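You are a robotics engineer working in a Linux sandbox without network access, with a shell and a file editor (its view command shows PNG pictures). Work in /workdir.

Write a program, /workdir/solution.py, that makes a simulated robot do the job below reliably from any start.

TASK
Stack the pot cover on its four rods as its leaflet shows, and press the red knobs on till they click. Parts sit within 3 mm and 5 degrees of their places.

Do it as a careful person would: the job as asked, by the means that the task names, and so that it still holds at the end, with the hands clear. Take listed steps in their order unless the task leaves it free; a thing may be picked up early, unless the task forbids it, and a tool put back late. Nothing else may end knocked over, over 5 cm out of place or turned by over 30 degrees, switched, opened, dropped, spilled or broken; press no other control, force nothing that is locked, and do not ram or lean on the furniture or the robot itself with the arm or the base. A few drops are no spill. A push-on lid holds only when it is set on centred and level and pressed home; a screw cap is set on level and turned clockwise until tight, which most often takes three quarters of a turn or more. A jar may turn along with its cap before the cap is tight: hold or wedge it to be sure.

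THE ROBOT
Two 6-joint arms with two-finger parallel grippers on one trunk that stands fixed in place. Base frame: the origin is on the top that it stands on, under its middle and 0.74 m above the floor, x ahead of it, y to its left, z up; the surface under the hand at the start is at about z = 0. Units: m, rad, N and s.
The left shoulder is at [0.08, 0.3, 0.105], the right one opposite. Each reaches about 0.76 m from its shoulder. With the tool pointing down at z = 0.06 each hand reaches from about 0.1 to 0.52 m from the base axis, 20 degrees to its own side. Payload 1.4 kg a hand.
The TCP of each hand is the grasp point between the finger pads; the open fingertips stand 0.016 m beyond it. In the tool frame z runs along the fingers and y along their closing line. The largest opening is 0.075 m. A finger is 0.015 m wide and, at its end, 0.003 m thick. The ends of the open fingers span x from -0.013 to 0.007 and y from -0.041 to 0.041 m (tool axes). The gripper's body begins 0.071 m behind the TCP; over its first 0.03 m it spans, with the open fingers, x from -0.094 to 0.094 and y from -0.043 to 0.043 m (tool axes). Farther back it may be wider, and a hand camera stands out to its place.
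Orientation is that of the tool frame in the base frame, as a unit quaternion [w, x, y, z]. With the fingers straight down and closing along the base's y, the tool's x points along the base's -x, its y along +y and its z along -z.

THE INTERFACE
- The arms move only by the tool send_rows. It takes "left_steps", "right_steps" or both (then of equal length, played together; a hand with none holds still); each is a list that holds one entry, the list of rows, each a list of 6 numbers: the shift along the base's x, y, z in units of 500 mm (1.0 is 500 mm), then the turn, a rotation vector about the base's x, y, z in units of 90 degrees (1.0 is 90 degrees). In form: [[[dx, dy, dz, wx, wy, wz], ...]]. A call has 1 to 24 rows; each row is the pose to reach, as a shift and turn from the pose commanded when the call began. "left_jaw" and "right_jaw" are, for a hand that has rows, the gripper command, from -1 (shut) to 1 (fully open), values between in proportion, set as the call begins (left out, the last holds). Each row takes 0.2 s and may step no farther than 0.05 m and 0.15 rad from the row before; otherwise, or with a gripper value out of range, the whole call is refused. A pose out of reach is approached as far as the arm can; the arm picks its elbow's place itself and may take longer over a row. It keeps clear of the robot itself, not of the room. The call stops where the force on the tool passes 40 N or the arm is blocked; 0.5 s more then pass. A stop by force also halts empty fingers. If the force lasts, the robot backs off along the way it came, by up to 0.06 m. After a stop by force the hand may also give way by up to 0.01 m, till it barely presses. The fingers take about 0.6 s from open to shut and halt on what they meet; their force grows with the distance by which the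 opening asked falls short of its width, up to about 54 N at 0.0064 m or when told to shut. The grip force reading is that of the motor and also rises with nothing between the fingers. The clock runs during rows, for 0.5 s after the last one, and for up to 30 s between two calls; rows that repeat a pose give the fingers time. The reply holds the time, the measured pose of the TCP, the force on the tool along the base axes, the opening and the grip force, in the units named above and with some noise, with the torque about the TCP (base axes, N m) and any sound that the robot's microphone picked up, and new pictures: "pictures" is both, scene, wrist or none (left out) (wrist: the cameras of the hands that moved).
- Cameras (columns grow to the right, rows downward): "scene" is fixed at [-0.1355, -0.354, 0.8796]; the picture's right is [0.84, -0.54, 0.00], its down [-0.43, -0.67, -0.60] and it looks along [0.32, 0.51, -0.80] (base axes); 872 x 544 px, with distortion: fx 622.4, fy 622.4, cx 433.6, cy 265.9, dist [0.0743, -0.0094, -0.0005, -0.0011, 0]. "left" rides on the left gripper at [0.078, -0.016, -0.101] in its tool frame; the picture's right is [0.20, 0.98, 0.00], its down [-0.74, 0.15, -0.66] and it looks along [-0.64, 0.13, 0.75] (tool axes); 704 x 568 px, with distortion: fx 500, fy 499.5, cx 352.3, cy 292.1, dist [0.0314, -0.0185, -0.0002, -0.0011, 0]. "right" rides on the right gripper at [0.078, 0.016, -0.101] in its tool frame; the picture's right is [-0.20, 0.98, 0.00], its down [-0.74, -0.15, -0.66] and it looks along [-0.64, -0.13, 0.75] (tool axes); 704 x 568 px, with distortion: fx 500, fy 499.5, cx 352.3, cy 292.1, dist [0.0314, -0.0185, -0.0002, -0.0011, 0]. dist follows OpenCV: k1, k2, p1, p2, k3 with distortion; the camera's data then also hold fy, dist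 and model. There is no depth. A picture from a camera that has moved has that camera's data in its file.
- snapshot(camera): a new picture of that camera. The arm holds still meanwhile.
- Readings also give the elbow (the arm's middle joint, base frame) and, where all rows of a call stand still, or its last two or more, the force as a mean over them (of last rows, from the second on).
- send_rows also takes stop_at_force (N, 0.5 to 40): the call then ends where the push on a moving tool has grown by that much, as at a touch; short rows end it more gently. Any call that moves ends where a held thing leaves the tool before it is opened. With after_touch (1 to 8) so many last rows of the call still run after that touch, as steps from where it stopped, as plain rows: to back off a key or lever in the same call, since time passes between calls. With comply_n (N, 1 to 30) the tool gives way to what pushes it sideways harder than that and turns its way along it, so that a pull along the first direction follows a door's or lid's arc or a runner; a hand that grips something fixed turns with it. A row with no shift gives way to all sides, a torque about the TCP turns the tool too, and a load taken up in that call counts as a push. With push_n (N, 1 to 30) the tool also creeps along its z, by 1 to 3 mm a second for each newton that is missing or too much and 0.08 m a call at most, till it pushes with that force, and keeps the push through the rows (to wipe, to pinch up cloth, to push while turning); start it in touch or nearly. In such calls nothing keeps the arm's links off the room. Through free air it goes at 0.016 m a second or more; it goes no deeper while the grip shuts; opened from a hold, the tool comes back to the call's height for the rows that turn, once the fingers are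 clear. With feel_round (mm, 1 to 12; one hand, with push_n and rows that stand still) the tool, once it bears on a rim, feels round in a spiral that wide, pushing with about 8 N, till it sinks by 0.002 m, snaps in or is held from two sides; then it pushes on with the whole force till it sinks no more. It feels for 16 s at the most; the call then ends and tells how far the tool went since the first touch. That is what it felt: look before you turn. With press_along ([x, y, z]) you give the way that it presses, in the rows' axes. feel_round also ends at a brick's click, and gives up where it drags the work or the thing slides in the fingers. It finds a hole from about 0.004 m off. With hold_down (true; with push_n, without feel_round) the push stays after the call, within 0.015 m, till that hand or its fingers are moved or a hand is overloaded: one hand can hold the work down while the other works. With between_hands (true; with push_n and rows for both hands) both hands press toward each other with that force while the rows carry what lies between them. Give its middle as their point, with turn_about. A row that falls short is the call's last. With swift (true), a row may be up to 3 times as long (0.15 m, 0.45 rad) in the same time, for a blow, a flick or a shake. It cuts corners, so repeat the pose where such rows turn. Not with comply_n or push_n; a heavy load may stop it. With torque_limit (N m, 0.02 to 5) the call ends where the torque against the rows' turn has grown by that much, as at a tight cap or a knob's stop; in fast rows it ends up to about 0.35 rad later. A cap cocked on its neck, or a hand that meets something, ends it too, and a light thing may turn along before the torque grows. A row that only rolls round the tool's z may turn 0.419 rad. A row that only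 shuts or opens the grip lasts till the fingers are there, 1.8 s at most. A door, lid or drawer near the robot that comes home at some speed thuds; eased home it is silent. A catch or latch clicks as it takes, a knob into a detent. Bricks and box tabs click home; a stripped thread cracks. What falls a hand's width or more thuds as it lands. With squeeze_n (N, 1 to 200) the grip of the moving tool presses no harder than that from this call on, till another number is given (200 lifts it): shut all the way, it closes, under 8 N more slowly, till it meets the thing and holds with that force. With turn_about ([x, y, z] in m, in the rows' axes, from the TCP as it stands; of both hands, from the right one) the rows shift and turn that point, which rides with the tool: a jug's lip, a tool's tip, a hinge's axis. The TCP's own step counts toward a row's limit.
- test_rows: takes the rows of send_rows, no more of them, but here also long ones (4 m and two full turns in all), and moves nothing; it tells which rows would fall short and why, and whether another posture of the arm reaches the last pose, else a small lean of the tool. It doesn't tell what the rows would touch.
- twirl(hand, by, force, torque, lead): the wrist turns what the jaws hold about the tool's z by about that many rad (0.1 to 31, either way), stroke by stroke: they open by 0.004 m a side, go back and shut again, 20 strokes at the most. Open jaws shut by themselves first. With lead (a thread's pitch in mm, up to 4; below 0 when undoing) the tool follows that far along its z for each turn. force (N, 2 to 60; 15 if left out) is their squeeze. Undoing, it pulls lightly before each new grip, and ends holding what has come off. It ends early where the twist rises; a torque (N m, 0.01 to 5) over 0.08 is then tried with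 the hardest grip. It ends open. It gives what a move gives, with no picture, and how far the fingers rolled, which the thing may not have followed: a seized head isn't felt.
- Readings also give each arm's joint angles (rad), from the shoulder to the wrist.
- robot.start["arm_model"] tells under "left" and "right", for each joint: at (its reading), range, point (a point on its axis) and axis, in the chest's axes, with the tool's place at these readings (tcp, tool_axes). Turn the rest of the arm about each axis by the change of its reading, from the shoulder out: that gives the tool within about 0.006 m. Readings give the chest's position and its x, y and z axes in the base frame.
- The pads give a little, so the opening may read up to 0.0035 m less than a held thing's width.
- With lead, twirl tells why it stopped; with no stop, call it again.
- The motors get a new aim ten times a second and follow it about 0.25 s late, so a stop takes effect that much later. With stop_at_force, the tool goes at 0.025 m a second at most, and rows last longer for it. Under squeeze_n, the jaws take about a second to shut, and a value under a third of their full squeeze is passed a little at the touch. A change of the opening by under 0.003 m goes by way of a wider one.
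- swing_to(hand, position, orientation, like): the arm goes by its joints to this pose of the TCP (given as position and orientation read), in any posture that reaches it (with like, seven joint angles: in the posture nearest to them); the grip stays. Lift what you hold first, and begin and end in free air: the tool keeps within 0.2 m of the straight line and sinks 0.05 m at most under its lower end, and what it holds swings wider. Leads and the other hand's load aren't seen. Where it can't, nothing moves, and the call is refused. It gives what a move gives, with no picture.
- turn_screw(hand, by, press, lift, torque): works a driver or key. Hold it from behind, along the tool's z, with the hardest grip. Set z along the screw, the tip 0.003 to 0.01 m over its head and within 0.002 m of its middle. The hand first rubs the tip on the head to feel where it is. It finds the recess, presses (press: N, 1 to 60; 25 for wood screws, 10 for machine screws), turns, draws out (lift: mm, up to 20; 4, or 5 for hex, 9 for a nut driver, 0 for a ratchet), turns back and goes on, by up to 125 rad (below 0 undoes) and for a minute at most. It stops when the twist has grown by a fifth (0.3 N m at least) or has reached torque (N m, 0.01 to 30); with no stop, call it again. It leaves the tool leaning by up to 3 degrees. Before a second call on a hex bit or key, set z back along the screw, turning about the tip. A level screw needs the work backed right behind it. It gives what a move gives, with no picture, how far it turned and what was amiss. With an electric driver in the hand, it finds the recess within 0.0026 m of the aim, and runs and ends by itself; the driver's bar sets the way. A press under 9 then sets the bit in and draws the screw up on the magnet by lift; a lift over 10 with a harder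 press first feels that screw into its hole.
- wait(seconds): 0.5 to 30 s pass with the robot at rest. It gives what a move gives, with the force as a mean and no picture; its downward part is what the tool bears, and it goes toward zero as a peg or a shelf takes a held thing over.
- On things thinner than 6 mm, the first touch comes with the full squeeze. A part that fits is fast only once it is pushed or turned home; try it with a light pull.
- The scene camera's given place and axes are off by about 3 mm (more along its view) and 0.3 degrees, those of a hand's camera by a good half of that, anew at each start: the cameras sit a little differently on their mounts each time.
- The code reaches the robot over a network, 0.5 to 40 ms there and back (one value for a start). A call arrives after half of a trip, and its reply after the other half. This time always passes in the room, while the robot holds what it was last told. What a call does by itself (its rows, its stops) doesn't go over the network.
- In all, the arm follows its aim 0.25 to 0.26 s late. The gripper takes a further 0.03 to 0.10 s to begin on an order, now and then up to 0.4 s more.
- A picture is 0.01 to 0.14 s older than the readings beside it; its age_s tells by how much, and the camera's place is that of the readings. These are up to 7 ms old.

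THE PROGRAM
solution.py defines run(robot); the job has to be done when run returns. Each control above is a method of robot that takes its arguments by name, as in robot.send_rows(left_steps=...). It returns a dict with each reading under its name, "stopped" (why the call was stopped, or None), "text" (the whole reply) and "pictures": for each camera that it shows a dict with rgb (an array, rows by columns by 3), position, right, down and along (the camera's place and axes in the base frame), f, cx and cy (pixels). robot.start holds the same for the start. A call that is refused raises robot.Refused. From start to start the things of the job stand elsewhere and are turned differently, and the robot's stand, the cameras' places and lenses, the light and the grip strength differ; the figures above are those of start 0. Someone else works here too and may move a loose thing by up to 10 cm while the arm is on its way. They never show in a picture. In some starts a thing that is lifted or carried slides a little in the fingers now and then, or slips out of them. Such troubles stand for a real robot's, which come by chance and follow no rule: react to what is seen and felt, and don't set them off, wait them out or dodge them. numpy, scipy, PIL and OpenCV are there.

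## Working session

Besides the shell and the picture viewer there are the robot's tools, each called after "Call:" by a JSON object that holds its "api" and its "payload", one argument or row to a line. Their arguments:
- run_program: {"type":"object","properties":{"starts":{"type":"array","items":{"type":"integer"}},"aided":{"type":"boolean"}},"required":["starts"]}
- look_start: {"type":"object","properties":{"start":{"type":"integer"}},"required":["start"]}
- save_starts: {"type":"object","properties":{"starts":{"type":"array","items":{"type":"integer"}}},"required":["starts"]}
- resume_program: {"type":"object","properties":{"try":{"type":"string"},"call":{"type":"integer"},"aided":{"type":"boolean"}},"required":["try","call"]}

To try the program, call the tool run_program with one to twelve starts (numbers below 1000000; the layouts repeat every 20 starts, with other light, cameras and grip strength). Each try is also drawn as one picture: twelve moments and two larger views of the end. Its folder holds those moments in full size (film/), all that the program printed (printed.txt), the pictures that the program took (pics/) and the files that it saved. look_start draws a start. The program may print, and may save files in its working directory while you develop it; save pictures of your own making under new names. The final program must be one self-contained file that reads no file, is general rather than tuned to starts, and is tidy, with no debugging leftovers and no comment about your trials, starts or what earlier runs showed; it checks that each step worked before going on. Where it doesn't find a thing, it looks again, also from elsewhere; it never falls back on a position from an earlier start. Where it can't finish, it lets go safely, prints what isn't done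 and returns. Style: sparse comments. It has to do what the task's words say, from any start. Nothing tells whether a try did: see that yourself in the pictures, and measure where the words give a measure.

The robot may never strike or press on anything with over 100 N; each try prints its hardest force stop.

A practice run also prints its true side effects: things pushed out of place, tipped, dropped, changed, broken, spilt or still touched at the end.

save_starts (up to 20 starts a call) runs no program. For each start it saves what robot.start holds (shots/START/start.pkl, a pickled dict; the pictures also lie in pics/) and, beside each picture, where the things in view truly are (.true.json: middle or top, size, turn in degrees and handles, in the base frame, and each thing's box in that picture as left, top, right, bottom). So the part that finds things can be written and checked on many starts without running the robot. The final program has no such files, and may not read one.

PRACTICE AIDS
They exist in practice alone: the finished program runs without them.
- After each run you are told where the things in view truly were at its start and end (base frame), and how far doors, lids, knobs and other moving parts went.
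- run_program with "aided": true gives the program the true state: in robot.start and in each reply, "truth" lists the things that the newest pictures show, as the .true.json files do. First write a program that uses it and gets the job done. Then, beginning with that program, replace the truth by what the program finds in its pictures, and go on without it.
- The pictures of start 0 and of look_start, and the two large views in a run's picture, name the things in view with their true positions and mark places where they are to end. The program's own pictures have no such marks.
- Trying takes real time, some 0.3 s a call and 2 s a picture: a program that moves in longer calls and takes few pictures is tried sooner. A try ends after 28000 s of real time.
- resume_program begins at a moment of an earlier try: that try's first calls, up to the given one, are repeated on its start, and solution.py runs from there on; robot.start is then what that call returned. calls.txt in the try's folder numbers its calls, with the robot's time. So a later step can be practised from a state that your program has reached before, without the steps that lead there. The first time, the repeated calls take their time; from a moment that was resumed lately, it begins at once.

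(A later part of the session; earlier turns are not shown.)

```bash
cd /workdir; python3 -c "
import json,glob
for s in range(20):
    print('--',s)
    seen={}
    for c in ['scene','left','right']:
        for t in json.load(open(f'shots/{s}/pics/000_{c}.true.json'))['things']:
            seen[(t['name'],tuple(t['centre']))]=t
    for t in seen.values(): print('  ',t['name'],t['centre'],t['size'],t['yaw'],t['tilt'],t['foot_top_z'], {k:v for k,v in t.items() if k not in ('name','centre','size','yaw','tilt','foot_top_z','box')} or '')
"
python3 -c "
import cv2,numpy as np,scipy
print(cv2.__version__,np.__version__,scipy.__version__)
for k in range(5):
    ims=[cv2.imread(f'shots/{s}/pics/000_scene.png') for s in range(4*k,4*k+4)]
    print([i.shape for i in ims])
    ims=[cv2.resize(i,(872,544)) for i in ims]
    cv2.imwrite(f'pics/m{k}.png',np.vstack([np.hstack(ims[:2]),np.hstack(ims[2:])]))
"; python3 -c "help('modules')" 2>/dev/null | head -80
```

```text
-- 0
   yellow slat [0.337, 0.317, 0.027] [0.16, 0.028, 0.03] -137.0 0 [0.012, 0.042] 
   yellow slat [0.434, -0.162, 0.027] [0.16, 0.028, 0.03] -10.0 0 [0.012, 0.042] 
   blue slat [0.44, 0.449, 0.027] [0.16, 0.028, 0.03] -175.0 0 [0.012, 0.042] 
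   blue slat [0.156, -0.073, 0.023] [0.16, 0.028, 0.03] -162.0 6 [0.0, 0.046] 
   white slat [0.142, 0.444, 0.014] [0.16, 0.028, 0.03] -75.0 90 [0.0, 0.028] 
   white slat [0.228, -0.197, 0.027] [0.16, 0.028, 0.03] 179.0 0 [0.012, 0.042] 
   post knob [0.343, 0.528, 0.026] [0.026, 0.026, 0.027] 127.0 0 [0.012, 0.039] 
   post knob [0.204, 0.092, 0.026] [0.026, 0.026, 0.027] 9.0 0 [0.012, 0.039] 
   post knob [0.133, 0.003, 0.012] [0.026, 0.026, 0.027] 141.0 105 [-0.007, 0.031] 
   post knob [0.445, -0.09, 0.026] [0.026, 0.026, 0.027] -92.0 0 [0.012, 0.039] 
   slat board [0.36, 0.15, 0.01] [0.76, 0.32, 0.02] -90.0 0 [0.0, 0.02] 
   pot cover floor [0.315, 0.15, 0.071] [0.16, 0.16, 0.119] -90.0 0 [0.012, 0.131] 
   pot cover leaflet [0.632, 0.117, 0.133] [0.42, 0.193, 0.265] -90.0 0 [0.0, 0.265] 
-- 1
   yellow slat [0.181, 0.12, 0.015] [0.16, 0.028, 0.03] -91.0 0 [0.0, 0.03] 
   yellow slat [0.413, -0.538, 0.026] [0.16, 0.028, 0.03] 86.0 8 [0.0, 0.052] 
   blue slat [0.432, 0.234, 0.027] [0.16, 0.028, 0.03] 90.0 8 [0.0, 0.053] 
   blue slat [0.395, -0.31, 0.027] [0.16, 0.028, 0.03] 0.0 0 [0.012, 0.042] 
   white slat [0.269, 0.034, 0.027] [0.16, 0.028, 0.03] 85.0 0 [0.012, 0.042] 
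   white slat [0.395, -0.375, 0.027] [0.16, 0.028, 0.03] 0.0 0 [0.012, 0.042] 
   post knob [0.449, 0.076, 0.026] [0.026, 0.026, 0.027] 81.0 0 [0.012, 0.039] 
   post knob [0.207, -0.166, 0.026] [0.026, 0.026, 0.027] -95.0 0 [0.012, 0.039] 
   post knob [0.207, -0.32, 0.026] [0.026, 0.026, 0.027] 104.0 0 [0.012, 0.039] 
   post knob [0.258, -0.364, 0.026] [0.026, 0.026, 0.027] 97.0 0 [0.012, 0.039] 
   slat board [0.36, -0.15, 0.01] [0.76, 0.32, 0.02] -90.0 0 [0.0, 0.02] 
   pot cover floor [0.315, -0.15, 0.071] [0.16, 0.16, 0.119] -90.0 0 [0.012, 0.131] 
   pot cover leaflet [0.643, -0.091, 0.133] [0.42, 0.193, 0.265] -93.0 0 [0.0, 0.265] 
-- 2
   yellow slat [0.477, 0.127, 0.027] [0.16, 0.028, 0.03] 89.0 0 [0.012, 0.042] 
   yellow slat [0.395, -0.14, 0.027] [0.16, 0.028, 0.03] 0.0 0 [0.012, 0.042] 
   blue slat [0.179, 0.18, 0.015] [0.16, 0.028, 0.03] -93.0 0 [0.0, 0.03] 
   blue slat [0.236, -0.025, 0.027] [0.16, 0.028, 0.03] -124.0 0 [0.012, 0.042] 
   white slat [0.395, 0.31, 0.027] [0.16, 0.028, 0.03] 0.0 0 [0.012, 0.042] 
   white slat [0.395, -0.075, 0.027] [0.16, 0.028, 0.03] 0.0 0 [0.012, 0.042] 
   post knob [0.426, 0.146, 0.026] [0.026, 0.026, 0.027] -53.0 0 [0.012, 0.039] 
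   post knob [0.156, 0.347, 0.014] [0.026, 0.026, 0.027] -112.0 0 [0.0, 0.027] 
   post knob [0.241, -0.201, 0.026] [0.026, 0.026, 0.027] 105.0 0 [0.012, 0.039] 
   post knob [0.393, -0.22, 0.026] [0.026, 0.026, 0.027] 89.0 0 [0.012, 0.039] 
   slat board [0.36, 0.15, 0.01] [0.76, 0.32, 0.02] -90.0 0 [0.0, 0.02] 
   pot cover floor [0.315, 0.15, 0.071] [0.16, 0.16, 0.119] -90.0 0 [0.012, 0.131] 
   pot cover leaflet [0.65, 0.085, 0.133] [0.42, 0.193, 0.265] -90.0 0 [0.0, 0.265] 
-- 3
   yellow slat [0.395, 0.075, 0.027] [0.16, 0.028, 0.03] 0.0 0 [0.012, 0.042] 
   yellow slat [0.395, -0.44, 0.027] [0.16, 0.028, 0.03] 0.0 0 [0.012, 0.042] 
   blue slat [0.417, 0.193, 0.027] [0.16, 0.028, 0.03] -180.0 0 [0.012, 0.042] 
   blue slat [0.357, -0.536, 0.026] [0.16, 0.028, 0.03] 149.0 12 [0.0, 0.052] 
   white slat [0.395, 0.01, 0.027] [0.16, 0.028, 0.03] 0.0 0 [0.012, 0.042] 
   white slat [0.432, -0.291, 0.027] [0.16, 0.028, 0.03] -25.0 0 [0.012, 0.042] 
   post knob [0.157, 0.026, 0.014] [0.026, 0.026, 0.027] -116.0 0 [0.0, 0.027] 
   post knob [0.344, 0.126, 0.026] [0.026, 0.026, 0.027] -157.0 0 [0.012, 0.039] 
   post knob [0.177, -0.432, 0.014] [0.026, 0.026, 0.027] 171.0 0 [0.0, 0.027] 
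   post knob [0.407, -0.391, 0.026] [0.026, 0.026, 0.027] -124.0 0 [0.012, 0.039] 
   pot cover floor [0.315, -0.15, 0.071] [0.16, 0.16, 0.119] -90.0 0 [0.012, 0.131] 
   slat board [0.36, -0.15, 0.01] [0.76, 0.32, 0.02] -90.0 0 [0.0, 0.02] 
-- 4
   yellow slat [0.395, 0.175, 0.027] [0.16, 0.028, 0.03] 0.0 0 [0.012, 0.042] 
   yellow slat [0.417, -0.442, 0.024] [0.16, 0.028, 0.03] 170.0 19 [0.0, 0.047] 
   blue slat [0.401, 0.087, 0.027] [0.16, 0.028, 0.03] 21.0 0 [0.012, 0.042] 
   blue slat [0.241, -0.352, 0.027] [0.16, 0.028, 0.03] -8.0 0 [0.012, 0.042] 
   white slat [0.401, 0.326, 0.027] [0.16, 0.028, 0.03] -146.0 0 [0.012, 0.042] 
   white slat [0.317, -0.202, 0.027] [0.16, 0.028, 0.03] 5.0 0 [0.012, 0.042] 
   post knob [0.165, 0.116, 0.014] [0.026, 0.026, 0.027] -67.0 0 [0.0, 0.027] 
   post knob [0.183, -0.203, 0.014] [0.026, 0.026, 0.027] -47.0 0 [0.0, 0.027] 
   post knob [0.461, -0.138, 0.026] [0.026, 0.026, 0.027] 179.0 0 [0.012, 0.039] 
   slat board [0.36, -0.05, 0.01] [0.76, 0.32, 0.02] -90.0 0 [0.0, 0.02] 
   pot cover floor [0.315, -0.05, 0.071] [0.16, 0.16, 0.119] -90.0 0 [0.012, 0.131] 
   pot cover leaflet [0.638, -0.07, 0.133] [0.42, 0.193, 0.265] -89.0 0 [0.0, 0.265] 
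-- 5
   yellow slat [0.395, 0.125, 0.027] [0.16, 0.028, 0.03] 0.0 0 [0.012, 0.042] 
   yellow slat [0.312, -0.213, 0.027] [0.16, 0.028, 0.03] 0.0 0 [0.012, 0.042] 
   blue slat [0.444, 0.244, 0.027] [0.16, 0.028, 0.03] -28.0 0 [0.012, 0.042] 
   blue slat [0.167, -0.328, 0.02] [0.16, 0.028, 0.03] 102.0 28 [0.0, 0.04] 
   white slat [0.156, 0.074, 0.014] [0.16, 0.028, 0.03] 93.0 90 [0.0, 0.028] 
   white slat [0.451, -0.444, 0.027] [0.16, 0.028, 0.03] -151.0 0 [0.012, 0.042] 
   post knob [0.482, -0.052, 0.026] [0.026, 0.026, 0.027] -154.0 0 [0.012, 0.039] 
   post knob [0.134, 0.184, 0.013] [0.026, 0.026, 0.027] 121.0 90 [-0.005, 0.031] 
   post knob [0.491, -0.168, 0.026] [0.026, 0.026, 0.027] -133.0 0 [0.012, 0.039] 
   post knob [0.319, -0.451, 0.026] [0.026, 0.026, 0.027] 130.0 0 [0.012, 0.039] 
   slat board [0.36, -0.1, 0.01] [0.76, 0.32, 0.02] -90.0 0 [0.0, 0.02] 
   pot cover floor [0.315, -0.1, 0.071] [0.16, 0.16, 0.119] -90.0 0 [0.012, 0.131] 
   pot cover leaflet [0.644, -0.107, 0.133] [0.42, 0.193, 0.265] -89.0 0 [0.0, 0.265] 
-- 6
   yellow slat [0.154, 0.172, 0.014] [0.16, 0.028, 0.03] -104.0 90 [0.0, 0.028] 
   yellow slat [0.41, -0.366, 0.027] [0.16, 0.028, 0.03] -127.0 0 [0.012, 0.042] 
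   blue slat [0.386, 0.116, 0.027] [0.16, 0.028, 0.03] 6.0 0 [0.012, 0.042] 
   blue slat [0.168, -0.456, 0.022] [0.16, 0.028, 0.03] -119.0 9 [0.0, 0.045] 
   white slat [0.327, -0.009, 0.027] [0.16, 0.028, 0.03] -27.0 0 [0.012, 0.042] 
   white slat [0.256, -0.306, 0.027] [0.16, 0.028, 0.03] -8.0 0 [0.012, 0.042] 
   post knob [0.203, -0.208, 0.026] [0.026, 0.026, 0.027] 36.0 0 [0.012, 0.039] 
   post knob [0.203, -0.057, 0.026] [0.026, 0.026, 0.027] -174.0 0 [0.012, 0.039] 
   post knob [0.331, -0.528, 0.026] [0.026, 0.026, 0.027] 104.0 0 [0.012, 0.039] 
   slat board [0.36, -0.15, 0.01] [0.76, 0.32, 0.02] -90.0 0 [0.0, 0.02] 
   pot cover floor [0.315, -0.15, 0.071] [0.16, 0.16, 0.119] -90.0 0 [0.012, 0.131] 
   pot cover leaflet [0.653, -0.15, 0.133] [0.42, 0.193, 0.265] -89.0 0 [0.0, 0.265] 
-- 7
   yellow slat [0.212, 0.394, 0.027] [0.16, 0.028, 0.03] -11.0 0 [0.012, 0.042] 
   yellow slat [0.374, -0.104, 0.027] [0.16, 0.028, 0.03] 7.0 0 [0.012, 0.042] 
   blue slat [0.244, 0.531, 0.027] [0.16, 0.028, 0.03] -69.0 0 [0.012, 0.042] 
   blue slat [0.167, 0.132, 0.022] [0.16, 0.028, 0.03] 120.0 8 [0.0, 0.045] 
   white slat [0.418, 0.39, 0.027] [0.16, 0.028, 0.03] 179.0 0 [0.012, 0.042] 
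   white slat [0.445, -0.016, 0.027] [0.16, 0.028, 0.03] 12.0 0 [0.012, 0.042] 
   post knob [0.169, 0.511, 0.014] [0.026, 0.026, 0.027] 116.0 0 [0.0, 0.027] 
   post knob [0.45, 0.18, 0.026] [0.026, 0.026, 0.027] -76.0 0 [0.012, 0.039] 
   post knob [0.209, -0.011, 0.026] [0.026, 0.026, 0.027] -154.0 0 [0.012, 0.039] 
   post knob [0.186, 0.287, 0.014] [0.026, 0.026, 0.027] 46.0 0 [0.0, 0.027] 
   slat board [0.36, 0.25, 0.01] [0.76, 0.32, 0.02] -90.0 0 [0.0, 0.02] 
   pot cover floor [0.315, 0.25, 0.071] [0.16, 0.16, 0.119] -90.0 0 [0.012, 0.131] 
   pot cover leaflet [0.642, 0.27, 0.133] [0.42, 0.193, 0.265] -91.0 0 [0.0, 0.265] 
-- 8
   yellow slat [0.201, 0.069, 0.027] [0.16, 0.028, 0.03] -84.0 0 [0.012, 0.042] 
   yellow slat [0.449, -0.493, 0.027] [0.16, 0.028, 0.03] 138.0 0 [0.012, 0.042] 
   blue slat [0.455, 0.197, 0.027] [0.16, 0.028, 0.03] -44.0 0 [0.012, 0.042] 
   blue slat [0.395, -0.31, 0.027] [0.16, 0.028, 0.03] 0.0 0 [0.012, 0.042] 
   white slat [0.456, -0.1, 0.027] [0.16, 0.028, 0.03] -107.0 0 [0.012, 0.042] 
   white slat [0.395, -0.375, 0.027] [0.16, 0.028, 0.03] 0.0 0 [0.012, 0.042] 
   post knob [0.303, 0.091, 0.026] [0.026, 0.026, 0.027] 10.0 0 [0.012, 0.039] 
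   post knob [0.402, -0.261, 0.026] [0.026, 0.026, 0.027] -157.0 0 [0.012, 0.039] 
   post knob [0.201, -0.338, 0.026] [0.026, 0.026, 0.027] -133.0 0 [0.012, 0.039] 
   post knob [0.252, -0.347, 0.026] [0.026, 0.026, 0.027] 104.0 0 [0.012, 0.039] 
   slat board [0.36, -0.15, 0.01] [0.76, 0.32, 0.02] -90.0 0 [0.0, 0.02] 
   pot cover floor [0.315, -0.15, 0.071] [0.16, 0.16, 0.119] -90.0 0 [0.012, 0.131] 
   pot cover leaflet [0.636, -0.123, 0.133] [0.42, 0.193, 0.265] -89.0 0 [0.0, 0.265] 
-- 9
   yellow slat [0.373, 0.081, 0.027] [0.16, 0.028, 0.03] -85.0 0 [0.012, 0.042] 
   yellow slat [0.395, -0.39, 0.027] [0.16, 0.028, 0.03] 0.0 0 [0.012, 0.042] 
   blue slat [0.305, 0.27, 0.027] [0.16, 0.028, 0.03] -81.0 0 [0.012, 0.042] 
   blue slat [0.464, -0.279, 0.027] [0.16, 0.028, 0.03] -91.0 0 [0.012, 0.042] 
   white slat [0.458, -0.03, 0.027] [0.16, 0.028, 0.03] -76.0 0 [0.012, 0.042] 
   white slat [0.42, -0.486, 0.026] [0.16, 0.028, 0.03] -140.0 10 [0.0, 0.052] 
   post knob [0.445, 0.155, 0.026] [0.026, 0.026, 0.027] 129.0 0 [0.012, 0.039] 
   post knob [0.481, 0.229, 0.026] [0.026, 0.026, 0.027] 71.0 0 [0.012, 0.039] 
   post knob [0.209, -0.421, 0.026] [0.026, 0.026, 0.027] -47.0 0 [0.012, 0.039] 
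   post knob [0.273, -0.3, 0.026] [0.026, 0.026, 0.027] -85.0 0 [0.012, 0.039] 
   slat board [0.36, -0.1, 0.01] [0.76, 0.32, 0.02] -90.0 0 [0.0, 0.02] 
   pot cover floor [0.315, -0.1, 0.071] [0.16, 0.16, 0.119] -90.0 0 [0.012, 0.131] 
   pot cover leaflet [0.654, -0.088, 0.133] [0.42, 0.193, 0.265] -90.0 0 [0.0, 0.265] 
-- 10
   yellow slat [0.395, 0.075, 0.027] [0.16, 0.028, 0.03] 0.0 0 [0.012, 0.042] 
   yellow slat [0.409, -0.48, 0.027] [0.16, 0.028, 0.03] 65.0 0 [0.012, 0.042] 
   blue slat [0.328, 0.165, 0.027] [0.16, 0.028, 0.03] -25.0 0 [0.012, 0.042] 
   blue slat [0.463, -0.197, 0.027] [0.16, 0.028, 0.03] -97.0 0 [0.012, 0.042] 
   white slat [0.346, -0.022, 0.027] [0.16, 0.028, 0.03] 164.0 0 [0.012, 0.042] 
   white slat [0.141, -0.373, 0.014] [0.16, 0.028, 0.03] -108.0 90 [0.0, 0.028] 
   post knob [0.216, 0.152, 0.026] [0.026, 0.026, 0.027] 148.0 0 [0.012, 0.039] 
   post knob [0.203, -0.067, 0.026] [0.026, 0.026, 0.027] 82.0 0 [0.012, 0.039] 
   post knob [0.141, -0.032, 0.013] [0.026, 0.026, 0.027] 121.0 90 [-0.003, 0.029] 
   post knob [0.139, -0.207, 0.013] [0.026, 0.026, 0.027] 36.0 90 [-0.003, 0.029] 
   slat board [0.36, -0.15, 0.01] [0.76, 0.32, 0.02] -90.0 0 [0.0, 0.02] 
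   pot cover floor [0.315, -0.15, 0.071] [0.16, 0.16, 0.119] -90.0 0 [0.012, 0.131] 
   pot cover leaflet [0.636, -0.152, 0.133] [0.42, 0.193, 0.265] -90.0 0 [0.0, 0.265] 
-- 11
   yellow slat [0.414, 0.225, 0.027] [0.16, 0.028, 0.03] -167.0 0 [0.012, 0.042] 
   yellow slat [0.202, -0.155, 0.027] [0.16, 0.028, 0.03] -23.0 0 [0.012, 0.042] 
   blue slat [0.303, 0.404, 0.027] [0.16, 0.028, 0.03] 86.0 0 [0.012, 0.042] 
   blue slat [0.485, -0.078, 0.027] [0.16, 0.028, 0.03] -79.0 0 [0.012, 0.042] 
   white slat [0.47, 0.405, 0.027] [0.16, 0.028, 0.03] -135.0 0 [0.012, 0.042] 
   white slat [0.315, -0.301, 0.027] [0.16, 0.028, 0.03] 9.0 0 [0.012, 0.042] 
   post knob [0.249, 0.388, 0.026] [0.026, 0.026, 0.027] -132.0 0 [0.012, 0.039] 
   post knob [0.455, 0.136, 0.026] [0.026, 0.026, 0.027] -56.0 0 [0.012, 0.039] 
   post knob [0.176, 0.155, 0.014] [0.026, 0.026, 0.027] -58.0 0 [0.0, 0.027] 
   post knob [0.171, -0.088, 0.013] [0.026, 0.026, 0.027] 102.0 90 [-0.003, 0.029] 
   slat board [0.36, 0.05, 0.01] [0.76, 0.32, 0.02] -90.0 0 [0.0, 0.02] 
   pot cover floor [0.315, 0.05, 0.071] [0.16, 0.16, 0.119] -90.0 0 [0.012, 0.131] 
   pot cover leaflet [0.639, 0.047, 0.133] [0.42, 0.193, 0.265] -90.0 0 [0.0, 0.265] 
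-- 12
   yellow slat [0.178, -0.039, 0.015] [0.16, 0.028, 0.03] 92.0 0 [0.0, 0.03] 
   yellow slat [0.462, -0.489, 0.027] [0.16, 0.028, 0.03] -135.0 0 [0.012, 0.042] 
   blue slat [0.458, 0.044, 0.027] [0.16, 0.028, 0.03] -94.0 0 [0.012, 0.042] 
   blue slat [0.427, -0.321, 0.027] [0.16, 0.028, 0.03] 137.0 0 [0.012, 0.042] 
   white slat [0.213, 0.181, 0.027] [0.16, 0.028, 0.03] -177.0 0 [0.012, 0.042] 
   white slat [0.247, -0.351, 0.027] [0.16, 0.028, 0.03] -73.0 0 [0.012, 0.042] 
   post knob [0.145, 0.114, 0.013] [0.026, 0.026, 0.027] 171.0 90 [-0.005, 0.031] 
   post knob [0.174, -0.214, 0.014] [0.026, 0.026, 0.027] -169.0 0 [0.0, 0.027] 
   post knob [0.345, -0.494, 0.026] [0.026, 0.026, 0.027] -47.0 0 [0.012, 0.039] 
   post knob [0.166, -0.154, 0.014] [0.026, 0.026, 0.027] 106.0 0 [0.0, 0.027] 
   slat board [0.36, -0.15, 0.01] [0.76, 0.32, 0.02] -90.0 0 [0.0, 0.02] 
   pot cover floor [0.315, -0.15, 0.071] [0.16, 0.16, 0.119] -90.0 0 [0.012, 0.131] 
   pot cover leaflet [0.642, -0.174, 0.133] [0.42, 0.193, 0.265] -90.0 0 [0.0, 0.265] 
-- 13
   yellow slat [0.395, 0.075, 0.027] [0.16, 0.028, 0.03] 0.0 0 [0.012, 0.042] 
   yellow slat [0.209, -0.303, 0.027] [0.16, 0.028, 0.03] -2.0 0 [0.012, 0.042] 
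   blue slat [0.179, 0.158, 0.015] [0.16, 0.028, 0.03] -88.0 0 [0.0, 0.03] 
   blue slat [0.296, -0.473, 0.027] [0.16, 0.028, 0.03] -157.0 0 [0.012, 0.042] 
   white slat [0.395, 0.01, 0.027] [0.16, 0.028, 0.03] 0.0 0 [0.012, 0.042] 
   white slat [0.485, -0.457, 0.027] [0.16, 0.028, 0.03] 160.0 0 [0.012, 0.042] 
   post knob [0.161, 0.012, 0.014] [0.026, 0.026, 0.027] 43.0 0 [0.0, 0.027] 
   post knob [0.462, -0.078, 0.026] [0.026, 0.026, 0.027] 12.0 0 [0.012, 0.039] 
   post knob [0.439, -0.13, 0.026] [0.026, 0.026, 0.027] -103.0 0 [0.012, 0.039] 
   post knob [0.168, -0.193, 0.014] [0.026, 0.026, 0.027] 129.0 0 [0.0, 0.027] 
   slat board [0.36, -0.15, 0.01] [0.76, 0.32, 0.02] -90.0 0 [0.0, 0.02] 
   pot cover floor [0.315, -0.15, 0.071] [0.16, 0.16, 0.119] -90.0 0 [0.012, 0.131] 
   pot cover leaflet [0.647, -0.098, 0.133] [0.42, 0.193, 0.265] -92.0 0 [0.0, 0.265] 
-- 14
   yellow slat [0.178, 0.096, 0.02] [0.16, 0.028, 0.03] -87.0 26 [0.0, 0.039] 
   yellow slat [0.483, -0.487, 0.027] [0.16, 0.028, 0.03] 144.0 0 [0.012, 0.042] 
   blue slat [0.358, 0.208, 0.027] [0.16, 0.028, 0.03] 162.0 0 [0.012, 0.042] 
   blue slat [0.164, -0.433, 0.022] [0.16, 0.028, 0.03] -115.0 8 [0.0, 0.043] 
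   white slat [0.439, 0.025, 0.027] [0.16, 0.028, 0.03] -121.0 0 [0.012, 0.042] 
   white slat [0.421, -0.287, 0.027] [0.16, 0.028, 0.03] 1.0 0 [0.012, 0.042] 
   post knob [0.324, -0.007, 0.026] [0.026, 0.026, 0.027] 62.0 0 [0.012, 0.039] 
   post knob [0.153, -0.218, 0.013] [0.026, 0.026, 0.027] 21.0 90 [-0.003, 0.029] 
   post knob [0.348, -0.389, 0.026] [0.026, 0.026, 0.027] -68.0 0 [0.012, 0.039] 
   post knob [0.156, -0.081, 0.014] [0.026, 0.026, 0.027] 103.0 0 [0.0, 0.027] 
   slat board [0.36, -0.15, 0.01] [0.76, 0.32, 0.02] -90.0 0 [0.0, 0.02] 
   pot cover floor [0.315, -0.15, 0.071] [0.16, 0.16, 0.119] -90.0 0 [0.012, 0.131] 
   pot cover leaflet [0.643, -0.123, 0.133] [0.42, 0.193, 0.265] -93.0 0 [0.0, 0.265] 
-- 15
   yellow slat [0.174, 0.458, 0.023] [0.16, 0.028, 0.03] -122.0 9 [0.0, 0.046] 
   yellow slat [0.434, -0.224, 0.027] [0.16, 0.028, 0.03] -115.0 0 [0.012, 0.042] 
   blue slat [0.353, 0.497, 0.027] [0.16, 0.028, 0.03] 25.0 0 [0.012, 0.042] 
   blue slat [0.278, -0.171, 0.027] [0.16, 0.028, 0.03] 10.0 0 [0.012, 0.042] 
   white slat [0.337, -0.012, 0.027] [0.16, 0.028, 0.03] -7.0 0 [0.012, 0.042] 
   white slat [0.434, -0.102, 0.027] [0.16, 0.028, 0.03] -175.0 0 [0.012, 0.042] 
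   post knob [0.414, 0.313, 0.026] [0.026, 0.026, 0.027] -101.0 0 [0.012, 0.039] 
   post knob [0.332, 0.329, 0.026] [0.026, 0.026, 0.027] 116.0 0 [0.012, 0.039] 
   post knob [0.161, -0.089, 0.014] [0.026, 0.026, 0.027] 176.0 0 [0.0, 0.027] 
   post knob [0.448, 0.041, 0.026] [0.026, 0.026, 0.027] 74.0 0 [0.012, 0.039] 
   slat board [0.36, 0.15, 0.01] [0.76, 0.32, 0.02] -90.0 0 [0.0, 0.02] 
   pot cover floor [0.315, 0.15, 0.071] [0.16, 0.16, 0.119] -90.0 0 [0.012, 0.131] 
   pot cover leaflet [0.631, 0.184, 0.133] [0.42, 0.193, 0.265] -90.0 0 [0.0, 0.265] 
-- 16
   yellow slat [0.395, 0.225, 0.027] [0.16, 0.028, 0.03] 0.0 0 [0.012, 0.042] 
   yellow slat [0.384, -0.25, 0.027] [0.16, 0.028, 0.03] 171.0 0 [0.012, 0.042] 
   blue slat [0.382, 0.335, 0.027] [0.16, 0.028, 0.03] 62.0 0 [0.012, 0.042] 
   blue slat [0.462, -0.045, 0.027] [0.16, 0.028, 0.03] 88.0 0 [0.012, 0.042] 
   white slat [0.166, 0.173, 0.015] [0.16, 0.028, 0.03] -76.0 0 [0.0, 0.03] 
   white slat [0.423, -0.378, 0.027] [0.16, 0.028, 0.03] 27.0 0 [0.012, 0.042] 
   post knob [0.468, 0.298, 0.026] [0.026, 0.026, 0.027] -103.0 0 [0.012, 0.039] 
   post knob [0.26, 0.331, 0.026] [0.026, 0.026, 0.027] -70.0 0 [0.012, 0.039] 
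   post knob [0.274, -0.32, 0.026] [0.026, 0.026, 0.027] -111.0 0 [0.012, 0.039] 
   slat board [0.36, 0.0, 0.01] [0.76, 0.32, 0.02] -90.0 0 [0.0, 0.02] 
   pot cover floor [0.315, 0.0, 0.071] [0.16, 0.16, 0.119] -90.0 0 [0.012, 0.131] 
   pot cover leaflet [0.646, 0.003, 0.133] [0.42, 0.193, 0.265] -88.0 0 [0.0, 0.265] 
-- 17
   yellow slat [0.461, 0.134, 0.027] [0.16, 0.028, 0.03] 100.0 0 [0.012, 0.042] 
   yellow slat [0.415, -0.501, 0.027] [0.16, 0.028, 0.03] -102.0 0 [0.012, 0.042] 
   blue slat [0.336, 0.181, 0.027] [0.16, 0.028, 0.03] -24.0 0 [0.012, 0.042] 
   blue slat [0.395, -0.31, 0.027] [0.16, 0.028, 0.03] 0.0 0 [0.012, 0.042] 
   white slat [0.395, 0.01, 0.027] [0.16, 0.028, 0.03] 0.0 0 [0.012, 0.042] 
   white slat [0.172, -0.466, 0.023] [0.16, 0.028, 0.03] -121.0 9 [0.0, 0.046] 
   post knob [0.129, -0.034, 0.012] [0.026, 0.026, 0.027] 49.0 105 [-0.007, 0.031] 
   post knob [0.168, 0.087, 0.014] [0.026, 0.026, 0.027] -156.0 0 [0.0, 0.027] 
   post knob [0.287, -0.486, 0.026] [0.026, 0.026, 0.027] -83.0 0 [0.012, 0.039] 
   post knob [0.184, -0.334, 0.014] [0.026, 0.026, 0.027] 27.0 0 [0.0, 0.027] 
   slat board [0.36, -0.15, 0.01] [0.76, 0.32, 0.02] -90.0 0 [0.0, 0.02] 
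   pot cover floor [0.315, -0.15, 0.071] [0.16, 0.16, 0.119] -90.0 0 [0.012, 0.131] 
   pot cover leaflet [0.641, -0.12, 0.133] [0.42, 0.193, 0.265] -92.0 0 [0.0, 0.265] 
-- 18
   yellow slat [0.395, 0.175, 0.027] [0.16, 0.028, 0.03] 0.0 0 [0.012, 0.042] 
   yellow slat [0.166, -0.128, 0.022] [0.16, 0.028, 0.03] -120.0 8 [0.0, 0.045] 
   blue slat [0.302, 0.286, 0.027] [0.16, 0.028, 0.03] -155.0 0 [0.012, 0.042] 
   blue slat [0.468, -0.275, 0.027] [0.16, 0.028, 0.03] -100.0 0 [0.012, 0.042] 
   white slat [0.484, 0.041, 0.027] [0.16, 0.028, 0.03] 96.0 0 [0.012, 0.042] 
   white slat [0.311, -0.424, 0.027] [0.16, 0.028, 0.03] -164.0 0 [0.012, 0.042] 
   post knob [0.163, 0.155, 0.014] [0.026, 0.026, 0.027] 100.0 0 [0.0, 0.027] 
   post knob [0.416, 0.249, 0.026] [0.026, 0.026, 0.027] -4.0 0 [0.012, 0.039] 
   post knob [0.165, 0.113, 0.013] [0.026, 0.026, 0.027] -30.0 90 [-0.003, 0.029] 
   post knob [0.285, -0.354, 0.026] [0.026, 0.026, 0.027] 87.0 0 [0.012, 0.039] 
   slat board [0.36, -0.05, 0.01] [0.76, 0.32, 0.02] -90.0 0 [0.0, 0.02] 
   pot cover floor [0.315, -0.05, 0.071] [0.16, 0.16, 0.119] -90.0 0 [0.012, 0.131] 
   pot cover leaflet [0.638, -0.038, 0.133] [0.42, 0.193, 0.265] -92.0 0 [0.0, 0.265] 
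-- 19
   yellow slat [0.441, 0.235, 0.027] [0.16, 0.028, 0.03] -121.0 0 [0.012, 0.042] 
   yellow slat [0.196, -0.284, 0.027] [0.16, 0.028, 0.03] 120.0 13 [0.0, 0.053] 
   blue slat [0.296, 0.296, 0.027] [0.16, 0.028, 0.03] -149.0 0 [0.012, 0.042] 
   blue slat [0.382, -0.359, 0.027] [0.16, 0.028, 0.03] -7.0 0 [0.012, 0.042] 
   white slat [0.42, 0.093, 0.027] [0.16, 0.028, 0.03] 20.0 0 [0.012, 0.042] 
   white slat [0.369, -0.219, 0.027] [0.16, 0.028, 0.03] 126.0 0 [0.012, 0.042] 
   post knob [0.125, 0.184, 0.013] [0.026, 0.026, 0.027] 82.0 90 [-0.003, 0.029] 
   post knob [0.183, -0.142, 0.018] [0.026, 0.026, 0.027] -6.0 35 [-0.003, 0.039] 
   post knob [0.457, -0.101, 0.026] [0.026, 0.026, 0.027] 147.0 0 [0.012, 0.039] 
   post knob [0.205, -0.023, 0.026] [0.026, 0.026, 0.027] 18.0 0 [0.012, 0.039] 
   slat board [0.36, -0.05, 0.01] [0.76, 0.32, 0.02] -90.0 0 [0.0, 0.02] 
   pot cover floor [0.315, -0.05, 0.071] [0.16, 0.16, 0.119] -90.0 0 [0.012, 0.131] 
   pot cover leaflet [0.646, -0.099, 0.133] [0.42, 0.193, 0.265] -88.0 0 [0.0, 0.265] 
4.12.0 2.3.5 1.16.1
[(544, 872, 3), (544, 872, 3), (544, 872, 3), (544, 872, 3)]
[(544, 872, 3), (544, 872, 3), (544, 872, 3), (544, 872, 3)]
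[(544, 872, 3), (544, 872, 3), (544, 872, 3), (544, 872, 3)]
[(544, 872, 3), (544, 872, 3), (544, 872, 3), (544, 872, 3)]
[(544, 872, 3), (544, 872, 3), (544, 872, 3), (544, 872, 3)]

Please wait a moment while I gather a list of all available modules...

OpenGL              _stat               fcntl               readline
PIL                 _statistics         filecmp             reprlib
__future__          _string             fileinput           resource
__hello__           _strptime           fnmatch             rlcompleter
__phello__          _struct             fractions           robot_link
_abc                _suggestions        fsspec              runpy
_aix_support        _symtable           ftplib              sched
_android_support    _sysconfig          functools           scipy
_apple_support      _sysconfigdata__linux_x86_64-linux-gnu gc                  secrets
_ast                _testbuffer         genericpath         select
_asyncio            _testcapi           getopt              selectors
_bisect             _testclinic         getpass             shelve
_blake2             _testclinic_limited gettext             shlex
_bz2                _testexternalinspection glfw                shutil
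_codecs             _testimportmultiple glob                signal
_codecs_cn          _testinternalcapi   graphlib            site
_codecs_hk          _testlimitedcapi    grp                 smtplib
_codecs_iso2022     _testmultiphase     gzip                socket
_codecs_jp          _testsinglephase    hashlib             socketserver
_codecs_kr          _thread             heapq               sqlite3
_codecs_tw          _threading_local    hmac                sre_compile
_collections        _tokenize           html                sre_constants
_collections_abc    _tracemalloc        http                sre_parse
_colorize           _typing             idlelib             ssl
_compat_pickle      _uuid               imaplib             stat
_compression        _warnings           importlib           statistics
_contextvars        _weakref            importlib_resources string
_csv                _weakrefset         inspect             stringprep
_ctypes             _xxtestfuzz         io                  struct
_ctypes_test        _zoneinfo           ipaddress           subprocess
_curses             abc                 itertools           symtable
_curses_panel       absl                json                sys
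_datetime           antigravity         keyword             sysconfig
_dbm                argparse            linecache           syslog
_decimal            array               locale              tabnanny
_elementtree        ast                 logging             tarfile
_functools          asyncio             lzma                tempfile
_gdbm               atexit              mailbox             termios
_hashlib            base64              marshal             test
_heapq              bdb                 math                textwrap
_imp                binascii            mimetypes           this
_interpchannels     bisect              mmap                threading
_interpqueues       builtins            modulefinder        time
_interpreters       bz2                 mujoco              timeit
_io                 cProfile            multiprocessing     tkinter
_ios_support        calendar            netrc               token
_json               cmath               ntpath              tokenize
_locale             cmd                 nturl2path          tomllib
_lsprof             code                numbers             trace
_lzma               codecs              numpy               traceback
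_markupbase         codeop              opcode              tracemalloc
_md5                collections         operator            tty
_multibytecodec     colorsys            optparse            turtle
_multiprocessing    compileall          os                  turtledemo
_opcode             concurrent          pathlib             types
_opcode_metadata    configparser        pdb                 typing
_operator           contextlib          pickle              typing_extensions
_osx_support        contextvars         pickletools         unicodedata
_pickle             copy                pkgutil             unittest
_posixshmem         copyreg             platform            urllib
_posixsubprocess    csv                 plistlib            uuid
_py_abc             ctypes              poplib              venv
_pydatetime         curses              posix               warnings
_pydecimal          cv2                 posixpath           wave
_pyio               dataclasses         pprint              weakref
_pylong             datetime            profile             webbrowser
_pyrepl             dbm                 pstats              wsgiref
_queue              decimal             pty                 xml
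_random             difflib             pwd                 xmlrpc
_sha1               dis                 py_compile          xxlimited
_sha2               doctest             pyclbr              xxlimited_35
_sha3               email               pydoc               xxsubtype
_signal             encodings           pydoc_data          zipapp
_sitebuiltins       ensurepip           pyexpat             zipfile
_socket             enum                queue               zipimport
_sqlite3            errno               quopri              zipp
_sre                etils               random              zlib
```

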